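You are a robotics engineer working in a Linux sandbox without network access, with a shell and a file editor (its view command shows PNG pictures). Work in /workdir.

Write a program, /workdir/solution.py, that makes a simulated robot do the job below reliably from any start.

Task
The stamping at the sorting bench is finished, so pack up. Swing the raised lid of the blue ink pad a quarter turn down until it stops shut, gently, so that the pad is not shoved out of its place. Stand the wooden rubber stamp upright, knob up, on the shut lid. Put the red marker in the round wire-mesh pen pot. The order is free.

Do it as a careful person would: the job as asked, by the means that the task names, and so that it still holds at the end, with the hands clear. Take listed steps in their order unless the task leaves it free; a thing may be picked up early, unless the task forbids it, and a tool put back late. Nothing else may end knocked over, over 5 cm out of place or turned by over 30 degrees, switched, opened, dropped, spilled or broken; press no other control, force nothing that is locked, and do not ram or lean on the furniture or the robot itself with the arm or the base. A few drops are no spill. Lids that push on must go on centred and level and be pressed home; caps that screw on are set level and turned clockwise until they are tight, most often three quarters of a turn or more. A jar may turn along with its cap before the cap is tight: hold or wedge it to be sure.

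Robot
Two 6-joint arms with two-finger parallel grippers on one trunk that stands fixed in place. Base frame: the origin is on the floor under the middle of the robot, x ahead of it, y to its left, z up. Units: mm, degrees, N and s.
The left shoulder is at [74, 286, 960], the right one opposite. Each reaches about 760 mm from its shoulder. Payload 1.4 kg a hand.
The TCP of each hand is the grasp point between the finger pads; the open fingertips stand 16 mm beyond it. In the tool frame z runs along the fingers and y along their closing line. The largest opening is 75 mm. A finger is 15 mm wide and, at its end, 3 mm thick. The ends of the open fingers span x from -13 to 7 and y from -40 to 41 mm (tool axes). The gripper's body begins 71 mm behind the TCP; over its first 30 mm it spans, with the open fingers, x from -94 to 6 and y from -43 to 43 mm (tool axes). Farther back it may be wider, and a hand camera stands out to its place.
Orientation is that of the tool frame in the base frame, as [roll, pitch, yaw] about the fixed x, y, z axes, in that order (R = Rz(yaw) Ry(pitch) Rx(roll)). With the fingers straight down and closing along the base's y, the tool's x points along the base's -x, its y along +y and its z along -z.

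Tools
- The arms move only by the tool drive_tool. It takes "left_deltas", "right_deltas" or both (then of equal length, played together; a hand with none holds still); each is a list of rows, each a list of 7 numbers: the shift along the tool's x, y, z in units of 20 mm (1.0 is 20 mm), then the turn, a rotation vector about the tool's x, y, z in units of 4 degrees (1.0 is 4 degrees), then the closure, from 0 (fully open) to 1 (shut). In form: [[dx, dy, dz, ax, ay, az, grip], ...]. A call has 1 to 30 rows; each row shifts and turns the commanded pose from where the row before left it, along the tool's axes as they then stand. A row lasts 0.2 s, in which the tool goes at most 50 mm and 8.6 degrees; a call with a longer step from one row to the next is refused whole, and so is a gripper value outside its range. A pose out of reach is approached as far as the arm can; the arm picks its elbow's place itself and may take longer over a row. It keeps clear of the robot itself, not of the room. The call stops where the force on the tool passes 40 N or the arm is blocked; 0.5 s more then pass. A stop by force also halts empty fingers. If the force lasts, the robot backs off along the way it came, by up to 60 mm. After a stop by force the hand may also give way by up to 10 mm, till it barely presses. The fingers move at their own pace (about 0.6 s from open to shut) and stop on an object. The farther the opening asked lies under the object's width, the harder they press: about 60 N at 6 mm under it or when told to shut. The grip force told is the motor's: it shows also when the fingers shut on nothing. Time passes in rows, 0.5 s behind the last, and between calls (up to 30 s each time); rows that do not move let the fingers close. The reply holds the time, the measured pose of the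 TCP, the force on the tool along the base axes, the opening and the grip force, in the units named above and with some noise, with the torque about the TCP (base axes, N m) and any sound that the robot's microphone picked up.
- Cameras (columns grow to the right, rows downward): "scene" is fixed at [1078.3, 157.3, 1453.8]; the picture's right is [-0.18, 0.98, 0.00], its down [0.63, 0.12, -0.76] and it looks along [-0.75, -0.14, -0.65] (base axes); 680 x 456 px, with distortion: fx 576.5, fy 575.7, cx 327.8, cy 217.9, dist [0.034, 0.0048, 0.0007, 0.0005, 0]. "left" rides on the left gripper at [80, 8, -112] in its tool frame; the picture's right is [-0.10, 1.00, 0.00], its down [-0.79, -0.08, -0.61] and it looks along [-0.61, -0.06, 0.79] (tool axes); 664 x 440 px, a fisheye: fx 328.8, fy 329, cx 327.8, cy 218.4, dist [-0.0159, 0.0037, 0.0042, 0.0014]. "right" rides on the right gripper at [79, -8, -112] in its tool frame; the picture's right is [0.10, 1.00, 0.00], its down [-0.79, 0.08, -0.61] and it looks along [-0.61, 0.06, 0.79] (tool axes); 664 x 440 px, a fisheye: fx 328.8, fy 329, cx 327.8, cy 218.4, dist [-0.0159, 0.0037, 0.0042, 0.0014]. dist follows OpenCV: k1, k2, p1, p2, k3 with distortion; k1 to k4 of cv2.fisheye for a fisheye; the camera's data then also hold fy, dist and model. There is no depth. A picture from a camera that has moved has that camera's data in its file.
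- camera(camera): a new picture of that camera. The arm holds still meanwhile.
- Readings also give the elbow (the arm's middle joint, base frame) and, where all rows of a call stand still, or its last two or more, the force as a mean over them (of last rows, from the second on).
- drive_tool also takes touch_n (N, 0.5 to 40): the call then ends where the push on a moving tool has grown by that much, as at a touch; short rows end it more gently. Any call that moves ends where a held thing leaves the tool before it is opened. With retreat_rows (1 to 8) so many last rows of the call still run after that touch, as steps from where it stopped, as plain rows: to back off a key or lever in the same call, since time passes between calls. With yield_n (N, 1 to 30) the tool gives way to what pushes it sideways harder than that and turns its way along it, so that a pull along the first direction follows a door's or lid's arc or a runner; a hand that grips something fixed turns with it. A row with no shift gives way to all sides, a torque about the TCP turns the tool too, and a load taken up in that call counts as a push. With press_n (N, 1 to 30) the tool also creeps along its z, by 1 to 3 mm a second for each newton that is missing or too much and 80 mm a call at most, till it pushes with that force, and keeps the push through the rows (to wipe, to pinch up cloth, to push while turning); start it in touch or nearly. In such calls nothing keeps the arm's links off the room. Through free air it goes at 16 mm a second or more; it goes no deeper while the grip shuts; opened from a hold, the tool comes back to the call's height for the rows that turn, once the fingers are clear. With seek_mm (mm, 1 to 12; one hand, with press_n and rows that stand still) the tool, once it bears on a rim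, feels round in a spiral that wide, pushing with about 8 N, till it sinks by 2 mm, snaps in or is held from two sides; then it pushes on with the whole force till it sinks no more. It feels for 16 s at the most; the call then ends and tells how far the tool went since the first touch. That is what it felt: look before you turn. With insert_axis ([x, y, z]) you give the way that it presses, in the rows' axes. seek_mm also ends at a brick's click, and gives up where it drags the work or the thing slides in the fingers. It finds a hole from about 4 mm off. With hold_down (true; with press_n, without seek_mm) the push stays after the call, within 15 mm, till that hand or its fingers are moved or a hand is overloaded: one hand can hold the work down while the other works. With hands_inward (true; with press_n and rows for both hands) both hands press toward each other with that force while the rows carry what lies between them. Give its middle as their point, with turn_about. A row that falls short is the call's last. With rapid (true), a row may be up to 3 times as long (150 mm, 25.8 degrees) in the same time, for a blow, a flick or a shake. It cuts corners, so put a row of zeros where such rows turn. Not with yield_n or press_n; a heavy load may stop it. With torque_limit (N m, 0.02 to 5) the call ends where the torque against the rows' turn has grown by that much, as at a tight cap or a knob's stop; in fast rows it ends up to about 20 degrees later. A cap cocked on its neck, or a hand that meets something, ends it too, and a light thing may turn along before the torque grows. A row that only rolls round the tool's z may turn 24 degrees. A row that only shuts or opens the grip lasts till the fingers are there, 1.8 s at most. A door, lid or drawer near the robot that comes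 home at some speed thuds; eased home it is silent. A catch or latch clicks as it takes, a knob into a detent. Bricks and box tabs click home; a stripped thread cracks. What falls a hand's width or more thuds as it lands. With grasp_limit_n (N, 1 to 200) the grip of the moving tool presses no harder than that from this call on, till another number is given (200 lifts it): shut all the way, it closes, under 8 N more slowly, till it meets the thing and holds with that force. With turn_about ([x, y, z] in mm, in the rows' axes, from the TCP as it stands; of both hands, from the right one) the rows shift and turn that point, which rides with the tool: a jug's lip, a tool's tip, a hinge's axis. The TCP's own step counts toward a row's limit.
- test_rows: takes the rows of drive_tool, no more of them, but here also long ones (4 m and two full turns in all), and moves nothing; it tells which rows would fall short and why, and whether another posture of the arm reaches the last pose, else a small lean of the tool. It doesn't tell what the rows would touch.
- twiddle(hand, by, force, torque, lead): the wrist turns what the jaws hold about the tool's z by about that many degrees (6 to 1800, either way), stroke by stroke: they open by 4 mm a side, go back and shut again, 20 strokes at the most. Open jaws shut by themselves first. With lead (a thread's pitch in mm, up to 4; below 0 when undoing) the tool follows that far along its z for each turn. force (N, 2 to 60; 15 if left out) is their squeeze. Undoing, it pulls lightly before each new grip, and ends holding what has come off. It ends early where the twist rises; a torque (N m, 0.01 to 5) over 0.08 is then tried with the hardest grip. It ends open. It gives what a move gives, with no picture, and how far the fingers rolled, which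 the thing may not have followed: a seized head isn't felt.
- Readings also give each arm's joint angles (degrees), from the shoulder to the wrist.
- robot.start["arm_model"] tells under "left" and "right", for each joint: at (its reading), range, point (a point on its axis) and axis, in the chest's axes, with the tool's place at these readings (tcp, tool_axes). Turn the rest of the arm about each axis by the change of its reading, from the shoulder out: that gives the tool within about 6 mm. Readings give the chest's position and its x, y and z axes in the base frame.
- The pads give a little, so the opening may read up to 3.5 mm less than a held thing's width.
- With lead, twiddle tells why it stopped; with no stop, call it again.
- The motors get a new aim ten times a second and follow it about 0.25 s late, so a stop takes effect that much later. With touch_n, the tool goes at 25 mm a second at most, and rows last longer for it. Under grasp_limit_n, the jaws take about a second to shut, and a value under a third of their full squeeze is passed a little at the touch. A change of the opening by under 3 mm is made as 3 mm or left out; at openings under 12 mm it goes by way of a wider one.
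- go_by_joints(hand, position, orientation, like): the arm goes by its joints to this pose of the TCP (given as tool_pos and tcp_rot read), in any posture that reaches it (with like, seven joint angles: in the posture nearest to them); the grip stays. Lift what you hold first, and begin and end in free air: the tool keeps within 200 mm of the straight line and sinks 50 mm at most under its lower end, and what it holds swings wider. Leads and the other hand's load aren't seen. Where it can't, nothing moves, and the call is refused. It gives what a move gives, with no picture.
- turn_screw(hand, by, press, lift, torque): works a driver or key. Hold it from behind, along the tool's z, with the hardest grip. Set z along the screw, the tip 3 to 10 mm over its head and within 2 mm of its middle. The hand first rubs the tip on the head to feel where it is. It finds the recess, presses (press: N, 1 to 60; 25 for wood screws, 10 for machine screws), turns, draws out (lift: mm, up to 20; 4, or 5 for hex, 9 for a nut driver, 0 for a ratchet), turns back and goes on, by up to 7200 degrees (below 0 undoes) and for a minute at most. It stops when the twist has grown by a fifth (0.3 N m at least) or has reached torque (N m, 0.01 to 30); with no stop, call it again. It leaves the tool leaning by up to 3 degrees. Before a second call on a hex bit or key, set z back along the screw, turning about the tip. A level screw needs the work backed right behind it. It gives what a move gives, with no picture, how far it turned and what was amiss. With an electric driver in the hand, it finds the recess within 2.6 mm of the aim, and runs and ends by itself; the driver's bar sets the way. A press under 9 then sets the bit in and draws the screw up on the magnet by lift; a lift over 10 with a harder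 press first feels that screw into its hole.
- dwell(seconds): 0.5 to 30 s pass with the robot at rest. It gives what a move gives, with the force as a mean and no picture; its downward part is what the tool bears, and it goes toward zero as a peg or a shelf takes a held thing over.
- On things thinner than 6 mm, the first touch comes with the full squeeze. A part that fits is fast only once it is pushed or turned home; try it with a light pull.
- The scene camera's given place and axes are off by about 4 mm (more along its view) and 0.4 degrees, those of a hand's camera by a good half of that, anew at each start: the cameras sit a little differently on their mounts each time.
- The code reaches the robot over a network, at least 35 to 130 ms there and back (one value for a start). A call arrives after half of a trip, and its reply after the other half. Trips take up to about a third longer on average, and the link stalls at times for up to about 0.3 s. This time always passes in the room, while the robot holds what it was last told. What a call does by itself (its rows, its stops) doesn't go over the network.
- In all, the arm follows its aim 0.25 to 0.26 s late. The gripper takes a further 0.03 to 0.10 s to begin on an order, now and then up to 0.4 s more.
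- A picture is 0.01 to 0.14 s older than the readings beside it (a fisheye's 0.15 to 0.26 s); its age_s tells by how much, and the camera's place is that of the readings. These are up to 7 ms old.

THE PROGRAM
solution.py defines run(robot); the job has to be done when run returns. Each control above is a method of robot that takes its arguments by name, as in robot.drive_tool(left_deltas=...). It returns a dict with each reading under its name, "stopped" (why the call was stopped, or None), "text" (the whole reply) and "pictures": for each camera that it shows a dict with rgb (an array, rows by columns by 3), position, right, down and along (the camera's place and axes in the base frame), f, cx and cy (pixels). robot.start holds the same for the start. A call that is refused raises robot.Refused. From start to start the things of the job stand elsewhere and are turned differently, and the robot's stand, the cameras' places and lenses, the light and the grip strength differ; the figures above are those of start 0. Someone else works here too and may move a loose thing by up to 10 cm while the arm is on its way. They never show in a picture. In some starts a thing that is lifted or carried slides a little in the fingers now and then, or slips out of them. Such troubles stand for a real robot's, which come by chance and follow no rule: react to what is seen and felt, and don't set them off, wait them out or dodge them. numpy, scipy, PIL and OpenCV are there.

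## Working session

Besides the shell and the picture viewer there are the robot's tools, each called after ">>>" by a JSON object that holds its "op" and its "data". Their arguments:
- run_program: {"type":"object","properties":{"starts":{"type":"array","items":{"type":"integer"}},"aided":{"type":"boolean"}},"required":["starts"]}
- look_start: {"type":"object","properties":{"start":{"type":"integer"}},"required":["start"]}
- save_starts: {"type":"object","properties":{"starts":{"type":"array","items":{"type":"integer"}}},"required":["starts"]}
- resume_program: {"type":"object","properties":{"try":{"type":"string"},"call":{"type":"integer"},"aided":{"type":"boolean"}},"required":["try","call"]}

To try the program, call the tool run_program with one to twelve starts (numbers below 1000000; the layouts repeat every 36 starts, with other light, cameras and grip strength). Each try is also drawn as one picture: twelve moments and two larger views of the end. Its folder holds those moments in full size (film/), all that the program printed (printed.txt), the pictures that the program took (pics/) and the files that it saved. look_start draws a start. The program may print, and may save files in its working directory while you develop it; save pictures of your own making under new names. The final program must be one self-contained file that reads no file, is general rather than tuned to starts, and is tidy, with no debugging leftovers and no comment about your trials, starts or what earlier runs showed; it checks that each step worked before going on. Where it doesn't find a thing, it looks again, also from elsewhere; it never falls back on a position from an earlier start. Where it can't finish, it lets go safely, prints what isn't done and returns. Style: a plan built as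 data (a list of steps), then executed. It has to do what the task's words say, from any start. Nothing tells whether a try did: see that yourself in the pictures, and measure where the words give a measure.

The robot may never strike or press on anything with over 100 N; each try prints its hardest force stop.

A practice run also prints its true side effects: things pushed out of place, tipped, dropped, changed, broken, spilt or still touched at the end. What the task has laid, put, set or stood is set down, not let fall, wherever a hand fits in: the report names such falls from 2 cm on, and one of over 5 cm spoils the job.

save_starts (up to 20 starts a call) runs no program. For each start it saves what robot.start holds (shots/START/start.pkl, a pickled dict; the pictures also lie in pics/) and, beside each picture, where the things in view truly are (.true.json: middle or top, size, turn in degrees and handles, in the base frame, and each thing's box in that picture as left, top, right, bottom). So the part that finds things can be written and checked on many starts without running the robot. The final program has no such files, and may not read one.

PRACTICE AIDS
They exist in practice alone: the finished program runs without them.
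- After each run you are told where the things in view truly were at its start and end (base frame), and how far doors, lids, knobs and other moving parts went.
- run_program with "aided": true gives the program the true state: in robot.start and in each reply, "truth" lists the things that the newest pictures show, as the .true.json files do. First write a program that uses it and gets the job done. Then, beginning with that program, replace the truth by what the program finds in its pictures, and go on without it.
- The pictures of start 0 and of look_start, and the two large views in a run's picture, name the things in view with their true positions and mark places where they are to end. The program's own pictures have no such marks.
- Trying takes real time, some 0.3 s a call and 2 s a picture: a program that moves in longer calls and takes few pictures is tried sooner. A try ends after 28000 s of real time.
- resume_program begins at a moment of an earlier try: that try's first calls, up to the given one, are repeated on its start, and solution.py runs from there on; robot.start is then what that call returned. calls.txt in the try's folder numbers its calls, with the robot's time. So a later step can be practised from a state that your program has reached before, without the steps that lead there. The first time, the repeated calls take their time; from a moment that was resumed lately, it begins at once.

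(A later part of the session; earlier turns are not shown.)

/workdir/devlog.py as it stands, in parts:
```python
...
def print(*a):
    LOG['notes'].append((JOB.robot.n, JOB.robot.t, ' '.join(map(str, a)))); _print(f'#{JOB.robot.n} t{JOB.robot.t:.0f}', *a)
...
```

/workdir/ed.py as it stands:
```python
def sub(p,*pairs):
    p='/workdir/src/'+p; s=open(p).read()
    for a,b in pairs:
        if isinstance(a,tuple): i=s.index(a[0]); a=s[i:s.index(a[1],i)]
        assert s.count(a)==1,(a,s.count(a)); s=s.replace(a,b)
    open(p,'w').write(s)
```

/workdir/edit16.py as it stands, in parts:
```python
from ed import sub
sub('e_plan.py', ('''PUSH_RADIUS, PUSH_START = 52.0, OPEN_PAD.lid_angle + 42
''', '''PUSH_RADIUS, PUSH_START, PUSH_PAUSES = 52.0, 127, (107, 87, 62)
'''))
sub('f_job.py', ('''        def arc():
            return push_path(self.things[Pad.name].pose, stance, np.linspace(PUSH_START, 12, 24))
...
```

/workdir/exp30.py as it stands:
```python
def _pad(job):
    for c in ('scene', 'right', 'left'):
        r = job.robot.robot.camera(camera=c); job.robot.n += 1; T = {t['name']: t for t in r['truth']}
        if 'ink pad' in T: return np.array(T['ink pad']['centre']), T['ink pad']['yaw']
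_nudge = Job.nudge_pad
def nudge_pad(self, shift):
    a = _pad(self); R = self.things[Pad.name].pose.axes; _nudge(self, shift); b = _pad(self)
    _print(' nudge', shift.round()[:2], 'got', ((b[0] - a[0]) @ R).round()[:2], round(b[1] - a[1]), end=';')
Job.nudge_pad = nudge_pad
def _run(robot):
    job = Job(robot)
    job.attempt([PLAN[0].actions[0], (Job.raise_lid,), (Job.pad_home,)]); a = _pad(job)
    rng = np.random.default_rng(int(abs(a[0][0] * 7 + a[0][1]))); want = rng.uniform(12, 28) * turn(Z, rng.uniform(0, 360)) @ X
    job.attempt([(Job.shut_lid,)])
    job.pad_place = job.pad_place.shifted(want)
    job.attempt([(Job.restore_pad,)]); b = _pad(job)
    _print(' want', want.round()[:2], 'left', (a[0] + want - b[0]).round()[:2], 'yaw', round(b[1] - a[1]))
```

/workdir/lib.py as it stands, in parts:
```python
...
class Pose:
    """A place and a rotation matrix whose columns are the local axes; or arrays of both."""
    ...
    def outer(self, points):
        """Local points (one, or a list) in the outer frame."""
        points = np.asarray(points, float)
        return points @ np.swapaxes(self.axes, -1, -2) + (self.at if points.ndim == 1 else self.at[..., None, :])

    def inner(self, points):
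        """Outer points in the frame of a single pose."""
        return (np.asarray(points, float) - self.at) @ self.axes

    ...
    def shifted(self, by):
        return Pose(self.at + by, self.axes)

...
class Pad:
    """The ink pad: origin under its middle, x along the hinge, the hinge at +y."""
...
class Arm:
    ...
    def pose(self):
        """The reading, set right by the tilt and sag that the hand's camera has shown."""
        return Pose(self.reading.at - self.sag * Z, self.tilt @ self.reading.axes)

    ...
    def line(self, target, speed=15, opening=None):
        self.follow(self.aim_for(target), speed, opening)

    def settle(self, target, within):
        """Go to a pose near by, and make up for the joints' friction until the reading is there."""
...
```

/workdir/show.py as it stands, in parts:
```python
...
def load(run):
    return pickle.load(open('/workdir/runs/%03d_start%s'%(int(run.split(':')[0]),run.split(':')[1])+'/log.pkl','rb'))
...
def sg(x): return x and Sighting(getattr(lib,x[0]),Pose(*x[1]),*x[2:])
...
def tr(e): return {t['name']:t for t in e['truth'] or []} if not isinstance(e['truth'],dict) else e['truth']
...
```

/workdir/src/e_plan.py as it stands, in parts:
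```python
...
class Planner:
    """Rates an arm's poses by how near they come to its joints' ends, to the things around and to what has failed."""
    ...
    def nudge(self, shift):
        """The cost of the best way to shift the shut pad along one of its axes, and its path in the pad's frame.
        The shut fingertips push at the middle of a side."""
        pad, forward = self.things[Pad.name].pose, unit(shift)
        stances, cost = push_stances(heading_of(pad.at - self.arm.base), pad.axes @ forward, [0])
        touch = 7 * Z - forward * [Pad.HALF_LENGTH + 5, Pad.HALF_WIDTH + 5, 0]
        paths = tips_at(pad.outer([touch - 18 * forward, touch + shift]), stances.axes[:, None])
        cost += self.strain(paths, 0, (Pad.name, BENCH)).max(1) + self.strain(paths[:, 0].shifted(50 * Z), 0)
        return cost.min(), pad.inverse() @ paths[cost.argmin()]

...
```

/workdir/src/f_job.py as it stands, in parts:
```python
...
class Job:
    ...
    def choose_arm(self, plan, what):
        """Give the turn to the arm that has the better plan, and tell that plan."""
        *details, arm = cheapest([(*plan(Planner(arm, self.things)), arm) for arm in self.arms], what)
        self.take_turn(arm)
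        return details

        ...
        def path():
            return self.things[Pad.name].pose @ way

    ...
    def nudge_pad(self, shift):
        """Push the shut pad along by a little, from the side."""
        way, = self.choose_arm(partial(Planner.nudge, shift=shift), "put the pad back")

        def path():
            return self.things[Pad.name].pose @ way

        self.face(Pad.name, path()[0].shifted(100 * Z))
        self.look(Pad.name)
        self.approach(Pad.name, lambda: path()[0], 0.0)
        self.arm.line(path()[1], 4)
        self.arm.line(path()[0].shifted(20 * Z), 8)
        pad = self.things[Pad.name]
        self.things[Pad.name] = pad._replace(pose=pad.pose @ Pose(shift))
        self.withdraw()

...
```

>>> {"op": "run_program", "data": {"starts": [2,5,12,13,16,20,28,31], "aided": true}}

```text
start 2: the program ran to its end; ended at 206 s after 98 calls; force stops 0; side effects: none; picture: runs/118_start2/film.png
truly, at the start (base frame, mm): ink pad lid middle [618.0, -80.0, 764.0], turned to 85.0 degrees (shut 0.0, open 180.0); rubber stamp middle [430.0, -339.0, 759.0], turned -74.0 degrees; ink pad middle [601.0, -45.0, 726.0], turned -154.0 degrees; red marker middle [565.0, 55.0, 727.0], turned -90.0 degrees; pen pot middle [436.0, 207.0, 769.0], turned -167.0 degrees
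truly, at the end (base frame, mm): ink pad lid middle [608.0, -34.0, 733.0], turned to -0.0 degrees (shut 0.0, open 180.0); rubber stamp middle [430.0, -339.0, 759.0], turned -74.0 degrees; ink pad middle [608.0, -34.0, 726.0], turned -160.0 degrees; red marker middle [565.0, 55.0, 727.0], turned -90.0 degrees; pen pot middle [436.0, 207.0, 769.0], turned -167.0 degrees; marker cap middle [631.0, 55.0, 727.0], turned -90.0 degrees; oblong clear tub middle [799.0, -9.0, 754.0], turned -92.0 degrees; oblong transfer offcut middle [800.0, -277.0, 725.0], its own corners [[785.0, -252.0, 724.0], [787.0, -304.0, 724.0], [815.0, -303.0, 724.0], [813.0, -251.0, 724.0]], 100% lying open; cut-out transfer middle [823.0, -261.0, 725.0], its own corners [[796.0, -236.0, 724.0], [797.0, -285.0, 726.0], [849.0, -267.0, 724.0], [849.0, -254.0, 724.0]], 100% lying open; peach lid middle [792.0, 278.0, 732.0], turned -90.0 degrees
truly, parts that move: ink pad lid turns from 0 (shut) to 180 (open) degrees: 85 at the start, -0 to 85 on the way, -0 at the end
 nudge [ -0. -15.] got [ 0. -1.] -1; nudge [ -0. -13.] got [ 1. -7.] -3; nudge [-13.  -0.] got [-13.   1.] -2; want [ 4. 18.] left [-3.  7.] yaw -6

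start 5: the program ran to its end; ended at 223 s after 116 calls; force stops 0; side effects: none; picture: runs/118_start5/film.png
truly, at the start (base frame, mm): ink pad lid middle [490.0, -53.0, 764.0], turned to 85.0 degrees (shut 0.0, open 180.0); rubber stamp middle [374.0, -112.0, 759.0], turned 70.0 degrees; ink pad middle [527.0, -40.0, 726.0], turned 109.0 degrees; red marker middle [515.0, 55.0, 727.0], turned -90.0 degrees; pen pot middle [574.0, 161.0, 769.0], turned 133.0 degrees; marker cap middle [581.0, 55.0, 727.0], turned -90.0 degrees
truly, at the end (base frame, mm): ink pad lid middle [537.0, -37.0, 733.0], turned to -0.0 degrees (shut 0.0, open 180.0); rubber stamp middle [374.0, -112.0, 759.0], turned 70.0 degrees; ink pad middle [537.0, -37.0, 726.0], turned 108.0 degrees; red marker middle [515.0, 55.0, 727.0], turned -90.0 degrees; pen pot middle [574.0, 161.0, 769.0], turned 133.0 degrees; marker cap middle [581.0, 55.0, 727.0], turned -90.0 degrees; extra large white button middle [700.0, 58.0, 730.0], turned -73.0 degrees; oblong clear tub middle [749.0, -9.0, 754.0], turned -92.0 degrees; oblong transfer offcut middle [750.0, -277.0, 725.0], its own corners [[735.0, -252.0, 724.0], [737.0, -304.0, 724.0], [765.0, -303.0, 724.0], [763.0, -251.0, 724.0]], 100% lying open; cut-out transfer middle [773.0, -261.0, 725.0], its own corners [[746.0, -236.0, 724.0], [747.0, -285.0, 726.0], [799.0, -267.0, 724.0], [799.0, -254.0, 724.0]], 100% lying open; pointed transfer offcut middle [786.0, -311.0, 724.0], its own corners [[771.0, -301.0, 724.0], [771.0, -301.0, 724.0], [797.0, -323.0, 724.0], [800.0, -302.0, 724.0]], 100% lying open
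truly, parts that move: ink pad lid turns from 0 (shut) to 180 (open) degrees: 85 at the start, -0 to 85 on the way, -0 at the end
 nudge [ -0. -13.] got [-0. -1.] 0; nudge [ -0. -12.] got [-0. -4.] 0; nudge [-0. -9.] got [ 0. -5.] -1; want [15. -5.] left [ 5. -8.] yaw -1

start 12: the program ran to its end; ended at 71 s after 23 calls; force stops 0; side effects: none; picture: runs/118_start12/film.png
truly, at the start (base frame, mm): ink pad lid middle [595.0, -142.0, 764.0], turned to 85.0 degrees (shut 0.0, open 180.0); rubber stamp middle [469.0, -380.0, 759.0], turned -21.0 degrees; ink pad middle [607.0, -105.0, 726.0], turned 161.0 degrees; red marker middle [565.0, 5.0, 727.0], turned -90.0 degrees; pen pot middle [434.0, 108.0, 769.0], turned 10.0 degrees
truly, at the end (base frame, mm): ink pad lid middle [525.0, -142.0, 764.0], turned to 84.9 degrees (shut 0.0, open 180.0); rubber stamp middle [469.0, -380.0, 759.0], turned -21.0 degrees; ink pad middle [529.0, -103.0, 726.0], turned 174.0 degrees; red marker middle [565.0, 5.0, 727.0], turned -90.0 degrees; pen pot middle [434.0, 108.0, 769.0], turned 10.0 degrees
truly, parts that move: ink pad lid turns from 0 (shut) to 180 (open) degrees: 85 at the start, 84.9 to 85 on the way, 84.9 at the end
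#19 t55 setback: the ink pad is not where it was
 want [ -3. -14.] left [ 75. -16.] yaw 13

start 13: the program ran to its end; ended at 82 s after 47 calls; force stops 0; side effects: none; picture: runs/118_start13/film.png
truly, at the start (base frame, mm): ink pad lid middle [202.0, -490.0, 764.0], turned to 85.0 degrees (shut 0.0, open 180.0); rubber stamp middle [139.0, -519.0, 759.0], turned -116.0 degrees; ink pad middle [223.0, -457.0, 726.0], turned 147.0 degrees; red marker middle [403.0, -325.0, 727.0], turned -135.0 degrees; pen pot middle [467.0, -70.0, 769.0], turned 7.0 degrees; marker cap middle [450.0, -372.0, 727.0], turned -135.0 degrees; oblong clear tub middle [523.0, -536.0, 754.0], turned -137.0 degrees
truly, at the end (base frame, mm): ink pad lid middle [223.0, -457.0, 733.0], turned to -0.0 degrees (shut 0.0, open 180.0); rubber stamp middle [139.0, -519.0, 759.0], turned -116.0 degrees; ink pad middle [223.0, -457.0, 726.0], turned 147.0 degrees; red marker middle [403.0, -325.0, 727.0], turned -135.0 degrees; pen pot middle [467.0, -70.0, 769.0], turned 7.0 degrees; oblong transfer offcut middle [335.0, -727.0, 725.0], its own corners [[342.0, -698.0, 724.0], [307.0, -736.0, 724.0], [327.0, -755.0, 724.0], [363.0, -717.0, 724.0]], 100% lying open; cut-out transfer middle [363.0, -731.0, 725.0], its own corners [[361.0, -695.0, 724.0], [327.0, -730.0, 726.0], [376.0, -753.0, 724.0], [385.0, -744.0, 724.0]], 100% lying open; marker cap middle [450.0, -372.0, 727.0], turned -135.0 degrees; oblong clear tub middle [523.0, -536.0, 754.0], turned -137.0 degrees; pointed transfer offcut middle [337.0, -776.0, 724.0], its own corners [[333.0, -758.0, 724.0], [333.0, -758.0, 724.0], [335.0, -792.0, 724.0], [352.0, -779.0, 724.0]], 100% lying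 open
truly, parts that move: ink pad lid turns from 0 (shut) to 180 (open) degrees: 85 at the start, -0 to 85 on the way, -0 at the end; large catalogue cover turns from 0 (shut) to 178 (open) degrees: -0 at the start, -0 to -0 on the way, -0 at the end
#42 t79 setback: there is no free way to put the pad back
#44 t79 setback: there is no free way to put the pad back
#46 t79 setback: there is no free way to put the pad back
 want [13.  1.] left [13.  1.] yaw 0

start 16: the program ran to its end; ended at 163 s after 83 calls; force stops 0; side effects: none; picture: runs/118_start16/film.png
truly, at the start (base frame, mm): ink pad lid middle [546.0, -148.0, 764.0], turned to 85.0 degrees (shut 0.0, open 180.0); rubber stamp middle [427.0, -262.0, 759.0], turned 146.0 degrees; ink pad middle [572.0, -119.0, 726.0], turned 138.0 degrees; red marker middle [565.0, 55.0, 727.0], turned -90.0 degrees; pen pot middle [448.0, 184.0, 769.0], turned -180.0 degrees
truly, at the end (base frame, mm): ink pad lid middle [551.0, -123.0, 733.0], turned to -0.0 degrees (shut 0.0, open 180.0); rubber stamp middle [427.0, -262.0, 759.0], turned 146.0 degrees; ink pad middle [551.0, -123.0, 726.0], turned 140.0 degrees; red marker middle [565.0, 55.0, 727.0], turned -90.0 degrees; pen pot middle [448.0, 184.0, 769.0], turned -180.0 degrees
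truly, parts that move: ink pad lid turns from 0 (shut) to 180 (open) degrees: 85 at the start, -0 to 85 on the way, -0 at the end; large catalogue cover turns from 0 (shut) to 178 (open) degrees: -0 at the start, -0 to -0 on the way, -0 at the end
 nudge [ 0. 13.] got [-1. 16.] 5; nudge [13. -0.] got [14. -1.] -3; want [-19.  -1.] left [2. 3.] yaw 2

start 20: the program ran to its end; ended at 66 s after 24 calls; force stops 0; side effects: none; picture: runs/118_start20/film.png
truly, at the start (base frame, mm): ink pad lid middle [297.0, -400.0, 764.0], turned to 85.0 degrees (shut 0.0, open 180.0); rubber stamp middle [166.0, -522.0, 759.0], turned 46.0 degrees; ink pad middle [277.0, -433.0, 726.0], turned -32.0 degrees; red marker middle [403.0, -325.0, 727.0], turned -135.0 degrees; pen pot middle [453.0, -42.0, 769.0], turned -102.0 degrees; marker cap middle [450.0, -372.0, 727.0], turned -135.0 degrees; oblong clear tub middle [523.0, -536.0, 754.0], turned -137.0 degrees
truly, at the end (base frame, mm): ink pad lid middle [268.0, -387.0, 723.0], turned to 180.0 degrees (shut 0.0, open 180.0); rubber stamp middle [166.0, -522.0, 759.0], turned 46.0 degrees; ink pad middle [219.0, -441.0, 726.0], turned -42.0 degrees; red marker middle [403.0, -325.0, 727.0], turned -135.0 degrees; pen pot middle [453.0, -42.0, 769.0], turned -102.0 degrees; oblong transfer offcut middle [335.0, -727.0, 725.0], its own corners [[342.0, -698.0, 724.0], [307.0, -736.0, 724.0], [327.0, -755.0, 724.0], [363.0, -717.0, 724.0]], 100% lying open; marker cap middle [450.0, -372.0, 727.0], turned -135.0 degrees; cut-out transfer middle [363.0, -731.0, 725.0], its own corners [[361.0, -695.0, 724.0], [327.0, -730.0, 726.0], [376.0, -753.0, 724.0], [385.0, -744.0, 724.0]], 100%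 lying open; oblong clear tub middle [523.0, -536.0, 754.0], turned -137.0 degrees; pointed transfer offcut middle [337.0, -776.0, 724.0], its own corners [[333.0, -758.0, 724.0], [333.0, -758.0, 724.0], [335.0, -792.0, 724.0], [352.0, -779.0, 724.0]], 100% lying open
truly, parts that move: ink pad lid turns from 0 (shut) to 180 (open) degrees: 85 at the start, 85 to 180 on the way, 180 at the end
#20 t52 setback: the ink pad is not where it was
 want [12. -6.] left [70.  2.] yaw -10

start 28: the program ran to its end; ended at 152 s after 65 calls; force stops 0; side effects: none; picture: runs/118_start28/film.png
truly, at the start (base frame, mm): ink pad lid middle [645.0, -215.0, 764.0], turned to 86.2 degrees (shut 0.0, open 180.0); rubber stamp middle [531.0, -203.0, 759.0], turned 162.0 degrees; ink pad middle [642.0, -254.0, 726.0], turned -5.0 degrees; red marker middle [565.0, 5.0, 727.0], turned -90.0 degrees; pen pot middle [578.0, 188.0, 769.0], turned 123.0 degrees
truly, at the end (base frame, mm): ink pad lid middle [638.0, -271.0, 733.0], turned to -0.0 degrees (shut 0.0, open 180.0); rubber stamp middle [531.0, -203.0, 759.0], turned 162.0 degrees; ink pad middle [638.0, -271.0, 726.0], turned -2.0 degrees; red marker middle [565.0, 5.0, 727.0], turned -90.0 degrees; pen pot middle [578.0, 188.0, 769.0], turned 123.0 degrees
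truly, parts that move: ink pad lid turns from 0 (shut) to 180 (open) degrees: 86.2 at the start, -0 to 86.2 on the way, -0 at the end; large catalogue cover turns from 0 (shut) to 178 (open) degrees: -0 at the start, -0 to -0 on the way, -0 at the end
 nudge [  0. -22.] got [ -1. -17.] 3; want [ -1. -27.] left [  3. -10.] yaw 3

start 31: the program ran to its end; ended at 123 s after 65 calls; force stops 0; side effects: none; picture: runs/118_start31/film.png
truly, at the start (base frame, mm): ink pad lid middle [569.0, -226.0, 764.0], turned to 85.0 degrees (shut 0.0, open 180.0); rubber stamp middle [371.0, -265.0, 759.0], turned 0.0 degrees; ink pad middle [537.0, -204.0, 726.0], turned -125.0 degrees; red marker middle [515.0, 55.0, 727.0], turned -90.0 degrees; pen pot middle [486.0, 292.0, 769.0], turned -129.0 degrees; marker cap middle [581.0, 55.0, 727.0], turned -90.0 degrees
truly, at the end (base frame, mm): ink pad lid middle [547.0, -212.0, 733.0], turned to -0.0 degrees (shut 0.0, open 180.0); rubber stamp middle [371.0, -265.0, 759.0], turned 0.0 degrees; ink pad middle [547.0, -212.0, 726.0], turned -126.0 degrees; red marker middle [515.0, 55.0, 727.0], turned -90.0 degrees; pen pot middle [486.0, 292.0, 769.0], turned -129.0 degrees
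truly, parts that move: ink pad lid turns from 0 (shut) to 180 (open) degrees: 85 at the start, -0 to 85 on the way, -0 at the end; large catalogue cover turns from 0 (shut) to 178 (open) degrees: -0 at the start, -0 to -0 on the way, -0 at the end
 nudge [ 0. 19.] got [ 1. 13.] -1; want [ 12. -15.] left [ 2. -7.] yaw -1
```

```bash
cd /workdir; export OMP_NUM_THREADS=1 OPENBLAS_NUM_THREADS=1; cat > t_nudge.py <<'E'
from show import *
for r in sys.argv[1:]:
    L=load(r); M=L['moves']
    for i,m in enumerate(M):
        if m['where'][-1]=='nudge_pad' and M[i-1]['where'][-1]=='settle':
            e=[e for e in L['views'] if e['n']<m['n'] and e['cam']!='scene'][-1]; nx=[e for e in L['views'] if e['n']>m['n']][0]
            pad=sg(nx['things'][Pad.name]).pose; a=nx['arms'][m['side']]; t=tr(e)['ink pad']; T=Pose([*t['centre'][:2],720],pad.axes)
            def tip(m):
                R=Rotation.from_euler('xyz',m['rot'],degrees=True).as_matrix(); return Pose(np.array(m['pos'])-a['sag']*Z,a['tilt']@R)
            b,c=tip(M[i-1]),tip(m); bel=sg(e['things'][Pad.name]).pose
            print(r,m['n'],'belief-true',T.inner(bel.at).round()[:2],'tip0',bel.inner(b.outer(16*Z)).round(),'tip1',bel.inner(c.outer(16*Z)).round(),'goal shift',bel.inner(pad.at).round()[:2],'lag',((np.array(M[i-1]['pos'])-M[i-1]['aim'][0])@pad.axes).round(),((np.array(m['pos'])-m['aim'][0])@pad.axes).round(),'z',(c.axes[:,2]@pad.axes).round(1),'x',(c.axes[:,0]@pad.axes).round(1))
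E
python t_nudge.py 118:2 118:5 118:16 118:28 118:31
```

```text
118:2 48 belief-true [-5. -0.] tip0 [-1. 60. 11.] tip1 [-1. 45.  8.] goal shift [ -0. -14.] lag [-3. -1.  9.] [-3. 16.  7.] z [-0.5  0.  -0.9] x [ 0.9 -0.  -0.5]
118:2 73 belief-true [-5. -4.] tip0 [-0. 59. 10.] tip1 [-0. 49.  8.] goal shift [ -1. -13.] lag [-3.  1.  8.] [-3. 21.  5.] z [-0.5  0.  -0.9] x [ 0.9  0.  -0.5]Traceback (most recent call last):
  File "/workdir/t_nudge.py", line 6, in <module>
    e=[e for e in L['views'] if e['n']<m['n'] and e['cam']!='scene'][-1]; nx=[e for e in L['views'] if e['n']>m['n']][0]
                                                                             ~~~~~~~~~~~~~~~~~~~~~~~~~~~~~~~~~~~~~~~~^^^
IndexError: list index out of range
```

```bash
cd /workdir; export OMP_NUM_THREADS=1 OPENBLAS_NUM_THREADS=1; sed -i "s/nx=\[e for e in L\['views'\] if e\['n'\]>m\['n'\]\]\[0\]/nx=([e for e in L['views'] if e['n']>m['n']]+L['views'][-1:])[0]/" t_nudge.py; python t_nudge.py 118:2 118:5 118:16 118:28 118:31; python show.py 118:2 moves 40 52
```

```text
118:2 48 belief-true [-5. -0.] tip0 [-1. 60. 11.] tip1 [-1. 45.  8.] goal shift [ -0. -14.] lag [-3. -1.  9.] [-3. 16.  7.] z [-0.5  0.  -0.9] x [ 0.9 -0.  -0.5]
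118:2 73 belief-true [-5. -4.] tip0 [-0. 59. 10.] tip1 [-0. 49.  8.] goal shift [ -1. -13.] lag [-3.  1.  8.] [-3. 21.  5.] z [-0.5  0.  -0.9] x [ 0.9  0.  -0.5]
118:2 94 belief-true [-1. -2.] tip0 [77.  1. 10.] tip1 [61. -1.  9.] goal shift [0. 0.] lag [-3. -1.  7.] [10. -2.  7.] z [-0.3 -0.1 -1. ] x [ 0.5  0.8 -0.3]
118:5 53 belief-true [-1. -2.] tip0 [ 2. 58.  9.] tip1 [-0. 53.  8.] goal shift [  1. -14.] lag [-0. -4.  8.] [-1. 21.  8.] z [ 0.1 -0.1 -1. ] x [-0.9  0.5 -0.1]
118:5 78 belief-true [-3.  2.] tip0 [-1. 59.  8.] tip1 [-3. 35.  8.] goal shift [ -1. -12.] lag [-1. -4.  6.] [-3.  2.  5.] z [-0.3 -0.1 -0.9] x [ 0.9 -0.3 -0.3]
118:5 112 belief-true [-4.  2.] tip0 [ 0. 60.  9.] tip1 [-4. 32. 15.] goal shift [0. 0.] lag [ 2. -0. -1.] [-1.  0.  5.] z [-0.3 -0.1 -0.9] x [ 0.9 -0.3 -0.3]
118:16 55 belief-true [ 3. -1.] tip0 [  1. -58.  10.] tip1 [  3. -33.   5.] goal shift [ 0. 13.] lag [-1. -0.  4.] [ 2. -5. -2.] z [-0.4 -0.3 -0.9] x [ 0.7  0.5 -0.5]
118:16 77 belief-true [ 2. -2.] tip0 [-77.  -2.   9.] tip1 [-51.   2.   4.] goal shift [15.  0.] lag [-0. -2.  4.] [-6.  0. -3.] z [-0.1 -0.5 -0.9] x [ 0.7  0.6 -0.4]
118:28 59 belief-true [8. 9.] tip0 [ 1. 58. 10.] tip1 [ 1. 32.  4.] goal shift [  1. -25.] lag [4. 1. 7.] [ 3. 16.  1.] z [ 0.4  0.3 -0.9] x [-0.4 -0.8 -0.5]
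118:31 59 belief-true [-4. -5.] tip0 [  1. -58.   7.] tip1 [  3. -23.   6.] goal shift [ 1. 21.] lag [-3.  1.  5.] [-2. -2.  4.] z [-0.1  0.1 -1. ] x [ 1.  -0.3 -0.1]
40 105.6 r 3 nudge_pad/approach/travel [621.9, -94.1, 793.0] lag [0.8, 3.1, 4.6] 1.0 F [-14, -4, 1] w 0.0  
43 109.7 r 3 approach/settle/settle [622.3, -100.6, 769.3] lag [1.0, 2.6, 6.8] 0.7 F [2, 2, 1] w 0.0  
46 113.5 r 2 approach/settle/settle [622.6, -100.6, 755.8] lag [0.9, 2.2, 8.6] 0.7 F [3, 2, 0] w 0.0  
47 114.6 r 2 approach/settle/settle [623.0, -100.4, 740.3] lag [1.8, 2.4, 8.9] 1.0 F [-3, 0, 3] w 0.0  
48 117.4 r 11 do/nudge_pad/nudge_pad [617.0, -86.2, 737.8] lag [9.4, -13.1, 6.7] 2.2 F [2, -1, 2] w 0.0  
49 119.1 r 5 do/nudge_pad/nudge_pad [609.9, -86.7, 744.0] lag [-2.9, 0.8, -9.4] 0.7 F [4, 2, -3] w 0.0  
50 121.1 r 6 nudge_pad/nudge_pad/withdraw [609.7, -88.4, 792.5] lag [-3.1, -0.8, -12.9] 1.3 F [-8, -3, -2] w 0.0  
52 126.8 r 23 do/retire/travel [233.7, -505.4, 1012.8] lag [0.2, 1.6, -2.9] 0.3 F [-2, 3, -4] w 0.0  
```

```bash
cd /workdir; export OMP_NUM_THREADS=1 OPENBLAS_NUM_THREADS=1; python - <<'E'
from ed import sub
sub('e_plan.py',
('''        The shut fingertips push at the middle of a side."""''','''        The shut fingertips go along the bench to the middle of a side."""'''),
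('''        touch = 7 * Z - forward * [Pad.HALF_LENGTH + 5, Pad.HALF_WIDTH + 5, 0]
''','''        touch = -forward * [Pad.HALF_LENGTH + 4, Pad.HALF_WIDTH + 4, 0]
'''))
sub('f_job.py',
('''        """Push the shut pad along by a little, from the side."""
        way, = self.choose_arm(partial(Planner.nudge, shift=shift), "put the pad back")
''','''        """Push the shut pad along by a little. The fingertips feel for the bench, and then keep just off it."""
        way, = self.choose_arm(partial(Planner.nudge, shift=shift), "put the pad back")
        arm = self.arm
'''),
('''        self.arm.line(path()[1], 4)
        self.arm.line(path()[0].shifted(20 * Z), 8)
        pad = self.things[Pad.name]
        self.things[Pad.name] = pad._replace(pose=pad.pose @ Pose(shift))
''','''        pad, stroke = self.things[Pad.name], path().shifted((arm.pose.at - path()[0].at) * Z + 6 * Z)
        arm.settle(stroke[0], 2)
        arm.line(stroke[1], 4)
        arm.settle(stroke[1], 3)
        self.things[Pad.name] = pad._replace(pose=pad.pose @ Pose(shift))
        arm.line(stroke[0].shifted(20 * Z), 8)
'''))
E
./mk.sh exp30.py
```

```text
(no output)
```

>>> {"op": "run_program", "data": {"starts": [2,5,16,28,31,15], "aided": true}}

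```text
start 2: the program ran to its end; ended at 92 s after 31 calls; force stops 0; side effects: none; picture: runs/119_start2/film.png
truly, at the start (base frame, mm): ink pad lid middle [618.0, -80.0, 764.0], turned to 85.0 degrees (shut 0.0, open 180.0); rubber stamp middle [430.0, -339.0, 759.0], turned -74.0 degrees; ink pad middle [601.0, -45.0, 726.0], turned -154.0 degrees; red marker middle [565.0, 55.0, 727.0], turned -90.0 degrees; pen pot middle [436.0, 207.0, 769.0], turned -167.0 degrees
truly, at the end (base frame, mm): ink pad lid middle [563.0, -117.0, 723.0], turned to 180.0 degrees (shut 0.0, open 180.0); rubber stamp middle [430.0, -339.0, 759.0], turned -74.0 degrees; ink pad middle [517.0, -61.0, 726.0], turned -141.0 degrees; red marker middle [565.0, 55.0, 727.0], turned -90.0 degrees; pen pot middle [436.0, 207.0, 769.0], turned -167.0 degrees
truly, parts that move: ink pad lid turns from 0 (shut) to 180 (open) degrees: 85 at the start, 85 to 180 on the way, 180 at the end
#22 t58 setback: the ink pad has been moved
#28 t80 setback: the ink pad is not as it was thought to be
 want [ 4. 18.] left [88. 34.] yaw 13

start 5: the program ran to its end; ended at 140 s after 76 calls; force stops 0; side effects: none; picture: runs/119_start5/film.png
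truly, at the start (base frame, mm): ink pad lid middle [490.0, -53.0, 764.0], turned to 85.0 degrees (shut 0.0, open 180.0); rubber stamp middle [374.0, -112.0, 759.0], turned 70.0 degrees; ink pad middle [527.0, -40.0, 726.0], turned 109.0 degrees; red marker middle [515.0, 55.0, 727.0], turned -90.0 degrees; pen pot middle [574.0, 161.0, 769.0], turned 133.0 degrees; marker cap middle [581.0, 55.0, 727.0], turned -90.0 degrees
truly, at the end (base frame, mm): ink pad lid middle [545.0, -37.0, 733.0], turned to -0.0 degrees (shut 0.0, open 180.0); rubber stamp middle [374.0, -112.0, 759.0], turned 70.0 degrees; ink pad middle [545.0, -37.0, 726.0], turned 105.0 degrees; red marker middle [515.0, 55.0, 727.0], turned -90.0 degrees; pen pot middle [574.0, 161.0, 769.0], turned 133.0 degrees
truly, parts that move: ink pad lid turns from 0 (shut) to 180 (open) degrees: 85 at the start, -0 to 85 on the way, -0 at the end
 nudge [ -0. -14.] got [ -3. -18.] -4; want [15. -5.] left [-3. -8.] yaw -4

start 16: the program ran to its end; ended at 130 s after 71 calls; force stops 0; side effects: none; picture: runs/119_start16/film.png
truly, at the start (base frame, mm): ink pad lid middle [546.0, -148.0, 764.0], turned to 85.0 degrees (shut 0.0, open 180.0); rubber stamp middle [427.0, -262.0, 759.0], turned 146.0 degrees; ink pad middle [572.0, -119.0, 726.0], turned 138.0 degrees; red marker middle [565.0, 55.0, 727.0], turned -90.0 degrees; pen pot middle [448.0, 184.0, 769.0], turned -180.0 degrees
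truly, at the end (base frame, mm): ink pad lid middle [557.0, -119.0, 733.0], turned to -0.0 degrees (shut 0.0, open 180.0); rubber stamp middle [427.0, -262.0, 759.0], turned 146.0 degrees; ink pad middle [557.0, -119.0, 726.0], turned 135.0 degrees; red marker middle [565.0, 55.0, 727.0], turned -90.0 degrees; pen pot middle [448.0, 184.0, 769.0], turned -180.0 degrees
truly, parts that move: ink pad lid turns from 0 (shut) to 180 (open) degrees: 85 at the start, -0 to 85 on the way, -0 at the end
 nudge [-42.   0.] got [-43.   4.] -3; want [-19.  -1.] left [-4. -1.] yaw -3

start 28: the program ran to its end; ended at 152 s after 72 calls; force stops 0; side effects: none; picture: runs/119_start28/film.png
truly, at the start (base frame, mm): ink pad lid middle [645.0, -215.0, 764.0], turned to 86.2 degrees (shut 0.0, open 180.0); rubber stamp middle [531.0, -203.0, 759.0], turned 162.0 degrees; ink pad middle [642.0, -254.0, 726.0], turned -5.0 degrees; red marker middle [565.0, 5.0, 727.0], turned -90.0 degrees; pen pot middle [578.0, 188.0, 769.0], turned 123.0 degrees
truly, at the end (base frame, mm): ink pad lid middle [641.0, -274.0, 733.0], turned to -0.0 degrees (shut 0.0, open 180.0); rubber stamp middle [531.0, -203.0, 759.0], turned 162.0 degrees; ink pad middle [641.0, -274.0, 726.0], turned -6.0 degrees; red marker middle [565.0, 5.0, 727.0], turned -90.0 degrees; pen pot middle [578.0, 188.0, 769.0], turned 123.0 degrees
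truly, parts that move: ink pad lid turns from 0 (shut) to 180 (open) degrees: 86.2 at the start, -0 to 86.2 on the way, -0 at the end; large catalogue cover turns from 0 (shut) to 178 (open) degrees: -0 at the start, -0 to -0 on the way, -0 at the end
 nudge [  0. -23.] got [  0. -20.] -1; want [ -1. -27.] left [ 0. -7.] yaw -1

start 31: the program ran to its end; ended at 212 s after 132 calls; force stops 0; side effects: none; picture: runs/119_start31/film.png
truly, at the start (base frame, mm): ink pad lid middle [569.0, -226.0, 764.0], turned to 85.0 degrees (shut 0.0, open 180.0); rubber stamp middle [371.0, -265.0, 759.0], turned 0.0 degrees; ink pad middle [537.0, -204.0, 726.0], turned -125.0 degrees; red marker middle [515.0, 55.0, 727.0], turned -90.0 degrees; pen pot middle [486.0, 292.0, 769.0], turned -129.0 degrees; marker cap middle [581.0, 55.0, 727.0], turned -90.0 degrees
truly, at the end (base frame, mm): ink pad lid middle [550.0, -212.0, 733.0], turned to -0.0 degrees (shut 0.0, open 180.0); rubber stamp middle [371.0, -265.0, 759.0], turned 0.0 degrees; ink pad middle [550.0, -212.0, 726.0], turned -124.0 degrees; red marker middle [515.0, 55.0, 727.0], turned -90.0 degrees; pen pot middle [486.0, 292.0, 769.0], turned -129.0 degrees; marker cap middle [581.0, 55.0, 727.0], turned -90.0 degrees; oblong transfer offcut middle [750.0, -277.0, 725.0], its own corners [[735.0, -252.0, 724.0], [737.0, -304.0, 724.0], [765.0, -303.0, 724.0], [763.0, -251.0, 724.0]], 100% lying open; cut-out transfer middle [773.0, -261.0, 725.0], its own corners [[746.0, -236.0, 724.0], [747.0, -285.0, 726.0], [799.0, -267.0, 724.0], [799.0, -254.0, 724.0]], 100% lying open; oblong clear tub middle [749.0, -9.0, 754.0], turned -92.0 degrees; pointed transfer offcut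 middle [786.0, -311.0, 724.0], its own corners [[771.0, -301.0, 724.0], [771.0, -301.0, 724.0], [797.0, -323.0, 724.0], [800.0, -302.0, 724.0]], 100% lying open; blank grey slip middle [743.0, -493.0, 731.0], its own corners [[731.0, -466.0, 730.0], [734.0, -521.0, 730.0], [755.0, -520.0, 730.0], [752.0, -465.0, 729.0]], 100% lying open; coral bowl middle [914.0, -161.0, 763.0], turned -90.0 degrees
truly, parts that move: ink pad lid turns from 0 (shut) to 180 (open) degrees: 85 at the start, -0 to 85 on the way, -0 at the end; large catalogue cover turns from 0 (shut) to 178 (open) degrees: -0 at the start, -0 to -0 on the way, -0 at the end
#64 t109 setback: the right hand has come down on something
#97 t159 setback: the right hand has come down on something
 nudge [ 0. 19.] got [-1. 16.] 1; want [ 12. -15.] left [-1. -7.] yaw 1

start 15: the program ran to its end; ended at 157 s after 99 calls; force stops 0; side effects: none; picture: runs/119_start15/film.png
truly, at the start (base frame, mm): ink pad lid middle [357.0, -416.0, 764.0], turned to 85.0 degrees (shut 0.0, open 180.0); rubber stamp middle [264.0, -460.0, 759.0], turned 74.0 degrees; ink pad middle [353.0, -377.0, 726.0], turned -173.0 degrees; red marker middle [438.0, -290.0, 727.0], turned -135.0 degrees; pen pot middle [499.0, -8.0, 769.0], turned -156.0 degrees; marker cap middle [485.0, -337.0, 727.0], turned -135.0 degrees; oblong clear tub middle [559.0, -501.0, 754.0], turned -137.0 degrees; oblong transfer offcut middle [370.0, -691.0, 725.0], its own corners [[377.0, -663.0, 724.0], [342.0, -701.0, 724.0], [362.0, -720.0, 724.0], [398.0, -682.0, 724.0]], 100% lying open; cut-out transfer middle [398.0, -696.0, 725.0], its own corners [[396.0, -659.0, 724.0], [362.0, -695.0, 726.0], [412.0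, -718.0, 724.0], [420.0, -709.0, 724.0]], 100% lying open; large black button middle [621.0, -433.0, 730.0], turned -112.0 degrees; pointed transfer offcut middle [372.0, -740.0, 724.0], its own corners [[368.0, -723.0, 724.0], [368.0, -723.0, 724.0], [371.0, -756.0, 724.0], [388.0, -744.0, 724.0]], 100% lying open
truly, at the end (base frame, mm): ink pad lid middle [362.0, -375.0, 733.0], turned to -0.0 degrees (shut 0.0, open 180.0); rubber stamp middle [264.0, -460.0, 759.0], turned 74.0 degrees; ink pad middle [362.0, -375.0, 726.0], turned -168.0 degrees; red marker middle [438.0, -290.0, 727.0], turned -135.0 degrees; pen pot middle [499.0, -8.0, 769.0], turned -156.0 degrees; oblong transfer offcut middle [370.0, -691.0, 725.0], its own corners [[377.0, -663.0, 724.0], [342.0, -701.0, 724.0], [362.0, -720.0, 724.0], [398.0, -682.0, 724.0]], 100% lying open; cut-out transfer middle [398.0, -696.0, 725.0], its own corners [[396.0, -659.0, 724.0], [362.0, -695.0, 726.0], [412.0, -718.0, 724.0], [420.0, -709.0, 724.0]], 100% lying open; pointed transfer offcut middle [372.0, -740.0, 724.0], its own corners [[368.0, -723.0, 724.0], [368.0, -723.0, 724.0], [371.0, -756.0, 724.0], [388.0, -744.0, 724.0]], 100% lying open; marker cap middle [485.0, -337.0, 727.0], turned -135.0 degrees; oblong clear tub middle [559.0, -501.0, 754.0], turned -137.0 degrees; blank grey slip middle [212.0, -838.0, 731.0], its own corners [[223.0, -811.0, 730.0], [186.0, -852.0, 730.0], [201.0, -866.0, 730.0], [239.0, -825.0, 729.0]], 100% lying open
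truly, parts that move: ink pad lid turns from 0 (shut) to 180 (open) degrees: 85 at the start, -0 to 85 on the way, -0 at the end
 nudge [-10.  -0.] got [-27.  -3.] 5; nudge [14. -0.] got [17.  0.] 0; want [10.  7.] left [1. 5.] yaw 5
```

```bash
cd /workdir; export OMP_NUM_THREADS=1 OPENBLAS_NUM_THREADS=1; python show.py 119:31 moves 52 66; python show.py 119:15 moves 48 70;  python show.py 119:15 finds 40 70 | grep PAD
```

```text
52 95.9 r 1 approach/lower/lower [483.1, -166.3, 739.5] lag [3.4, 0.4, 6.9] 0.8 F [-1, -1, 1] w 0.0  
53 96.6 r 1 approach/lower/lower [483.2, -166.2, 739.1] lag [3.5, 0.5, 9.5] 0.9 F [1, 0, 3] w 0.0  
54 97.4 r 1 approach/lower/lower [483.4, -166.4, 739.0] lag [3.7, 0.4, 12.4] 0.9 F [-2, -2, 5] w 0.0  
55 98.2 r 1 approach/lower/lower [483.4, -166.5, 738.7] lag [3.7, 0.3, 15.1] 0.9 F [-1, -1, 7] w 0.0  
56 99.2 r 2 approach/lower/lower [483.7, -166.3, 740.0] lag [4.1, 0.5, 4.3] 0.9 F [0, 0, 1] w 0.0  
57 99.9 r 1 nudge_pad/settle/settle [481.1, -167.3, 740.2] lag [1.5, -0.7, -1.5] 0.6 F [2, 0, -1] w 0.0  
58 100.8 r 1 nudge_pad/settle/settle [477.9, -166.1, 741.7] lag [-4.2, -0.8, -5.8] 1.1 F [3, 1, -3] w 0.0  
59 101.8 r 1 nudge_pad/settle/settle [483.3, -165.5, 745.6] lag [-4.5, -0.3, -6.2] 1.2 F [6, 3, -4] w 0.0  
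60 105.0 r 13 do/nudge_pad/nudge_pad [519.8, -185.2, 757.4] lag [1.4, 1.5, 5.2] 0.4 F [-6, -1, 1] w 0.0  
61 106.0 r 2 nudge_pad/settle/settle [519.8, -185.2, 755.2] lag [7.3, 3.3, 14.4] 1.8 F [-1, 0, 5] w 0.0  
62 106.7 r 1 nudge_pad/settle/settle [519.7, -185.4, 754.3] lag [13.1, 4.9, 22.7] 3.1 F [-1, -1, 7] w 0.0  
63 107.5 r 1 nudge_pad/settle/settle [519.5, -184.9, 753.4] lag [18.6, 6.9, 30.1] 4.1 F [-3, -1, 10] w 0.0  
64 109.3 r 6 nudge_pad/settle/settle [520.2, -184.8, 756.0] lag [0.7, 0.2, 2.6] 0.1 F [-3, 0, 1] w 0.0  
65 112.5 r 13 attempt/do/withdraw [517.8, -186.6, 856.9] lag [-1.7, -1.6, -8.5] 1.2 F [-4, 0, -3] w 0.0  
66 118.2 r 24 do/retire/travel [234.1, -505.3, 1028.2] lag [0.7, 1.5, 0.6] 0.3 F [-2, 3, -2] w 0.0  
50 90.2 r 2 approach/lower/lower [281.5, -389.4, 747.3] lag [-3.7, 3.4, 0.4] 0.4 F [-2, 2, 3] w 0.0  
51 91.2 r 2 approach/lower/lower [285.2, -390.6, 741.7] lag [-2.9, 3.9, 0.6] 0.4 F [-3, 2, 2] w 0.0  
52 92.0 r 1 approach/lower/lower [288.0, -392.7, 737.4] lag [-2.0, 2.8, 0.3] 0.3 F [-3, 2, 3] w 0.0  
53 92.7 r 1 approach/lower/lower [288.2, -392.8, 736.8] lag [-3.3, 2.7, 2.7] 0.5 F [-3, 2, 6] w 0.0  
54 93.5 r 1 approach/lower/lower [288.2, -392.8, 736.5] lag [-3.3, 2.7, 5.4] 0.5 F [-4, 3, 10] w 0.0  
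55 94.2 r 1 approach/lower/lower [288.2, -392.7, 736.4] lag [-3.4, 2.8, 8.3] 0.5 F [-5, 2, 13] w 0.0  
56 95.0 r 1 approach/lower/lower [288.2, -392.9, 736.8] lag [-3.4, 2.6, 3.4] 0.6 F [-2, 2, 6] w 0.0  
57 95.8 r 1 nudge_pad/settle/settle [294.0, -394.3, 738.8] lag [-2.6, 0.9, -0.6] 0.3 F [-3, 0, 0] w 0.0  
58 96.6 r 1 nudge_pad/settle/settle [291.9, -392.2, 741.0] lag [-4.0, 1.4, -2.4] 0.7 F [0, -2, -3] w 0.0  
59 97.3 r 1 nudge_pad/settle/settle [293.6, -392.7, 743.1] lag [-3.6, 1.4, -2.1] 0.8 F [-1, 0, -2] w 0.0  
60 99.9 r 10 do/nudge_pad/nudge_pad [323.0, -391.7, 746.1] lag [-2.1, 0.7, 1.2] 0.5 F [-3, 0, 0] w 0.0  
61 100.7 r 1 nudge_pad/settle/settle [321.6, -390.5, 743.2] lag [-1.9, 1.3, 1.6] 0.2 F [-4, 0, 1] w 0.0  
62 102.5 r 6 do/nudge_pad/nudge_pad [296.4, -393.4, 758.3] lag [1.2, 0.6, -2.9] 0.4 F [3, -1, -1] w 0.0  
63 105.0 r 10 nudge_pad/nudge_pad/withdraw [292.6, -391.8, 849.9] lag [-2.6, 2.2, -3.3] 0.5 F [0, 0, -3] w 0.0  
65 107.6 r 8 do/retire/travel [233.7, -505.6, 1012.2] lag [0.0, 1.2, -0.7] 0.1 F [0, 0, -2] w 0.0  
68 114.6 r 26 nudge_pad/face/travel [400.1, -420.9, 831.2] lag [-2.4, -0.1, 0.9] 0.9 F [-4, 0, 2] w 74.7  
42 right nudge_pad/look any None share None -> ('SHUT_PAD', [361, -385, 728], 1.84, 'tilt', 0.7, 'sag', -0.4) off None {'SHUT_PAD': 1.84, 'OPEN_PAD': 0.52, 'FLAT_PAD': 0.41} 
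42 right nudge_pad/look again SHUT_PAD share 1.0 -> ('SHUT_PAD', [361, -385, 728], 1.84, 'tilt', 0.7, 'sag', -0.4) off 12 {} 
46 right approach/confirm any None share None -> ('SHUT_PAD', [362, -388, 728], 1.47, 'tilt', 0.8, 'sag', -5.9) off None {'SHUT_PAD': 1.47} 
46 right approach/confirm again SHUT_PAD share 0.85 -> ('SHUT_PAD', [362, -388, 728], 1.47, 'tilt', 0.8, 'sag', -5.9) off 3 {} 
49 right approach/confirm any None share None -> ('SHUT_PAD', [372, -391, 728], 1.28, 'tilt', 2.6, 'sag', -0.3) off None {'SHUT_PAD': 1.28} 
49 right approach/confirm again SHUT_PAD share 0.79 -> ('SHUT_PAD', [372, -391, 728], 1.28, 'tilt', 2.6, 'sag', -0.3) off 11 {} 
66 scene restore_pad/pad_home any None share None -> ('SHUT_PAD', [391, -373, 728], 1.47, 'tilt', 0.1, 'sag', -0.0) off None {'SHUT_PAD': 1.47} 
66 scene restore_pad/pad_home again SHUT_PAD share 1.0 -> ('SHUT_PAD', [391, -373, 728], 1.47, 'tilt', 0.1, 'sag', -0.0) off 30 {} 
70 right nudge_pad/look any None share None -> ('SHUT_PAD', [383, -368, 728], 1.52, 'tilt', 4.1, 'sag', 4.1) off None {'SHUT_PAD': 1.52, 'OPEN_PAD': 0.76, 'FLAT_PAD': 0.32} 
70 right nudge_pad/look again SHUT_PAD share 1.0 -> ('SHUT_PAD', [383, -368, 728], 1.52, 'tilt', 4.1, 'sag', 4.1) off 12 {} 
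```

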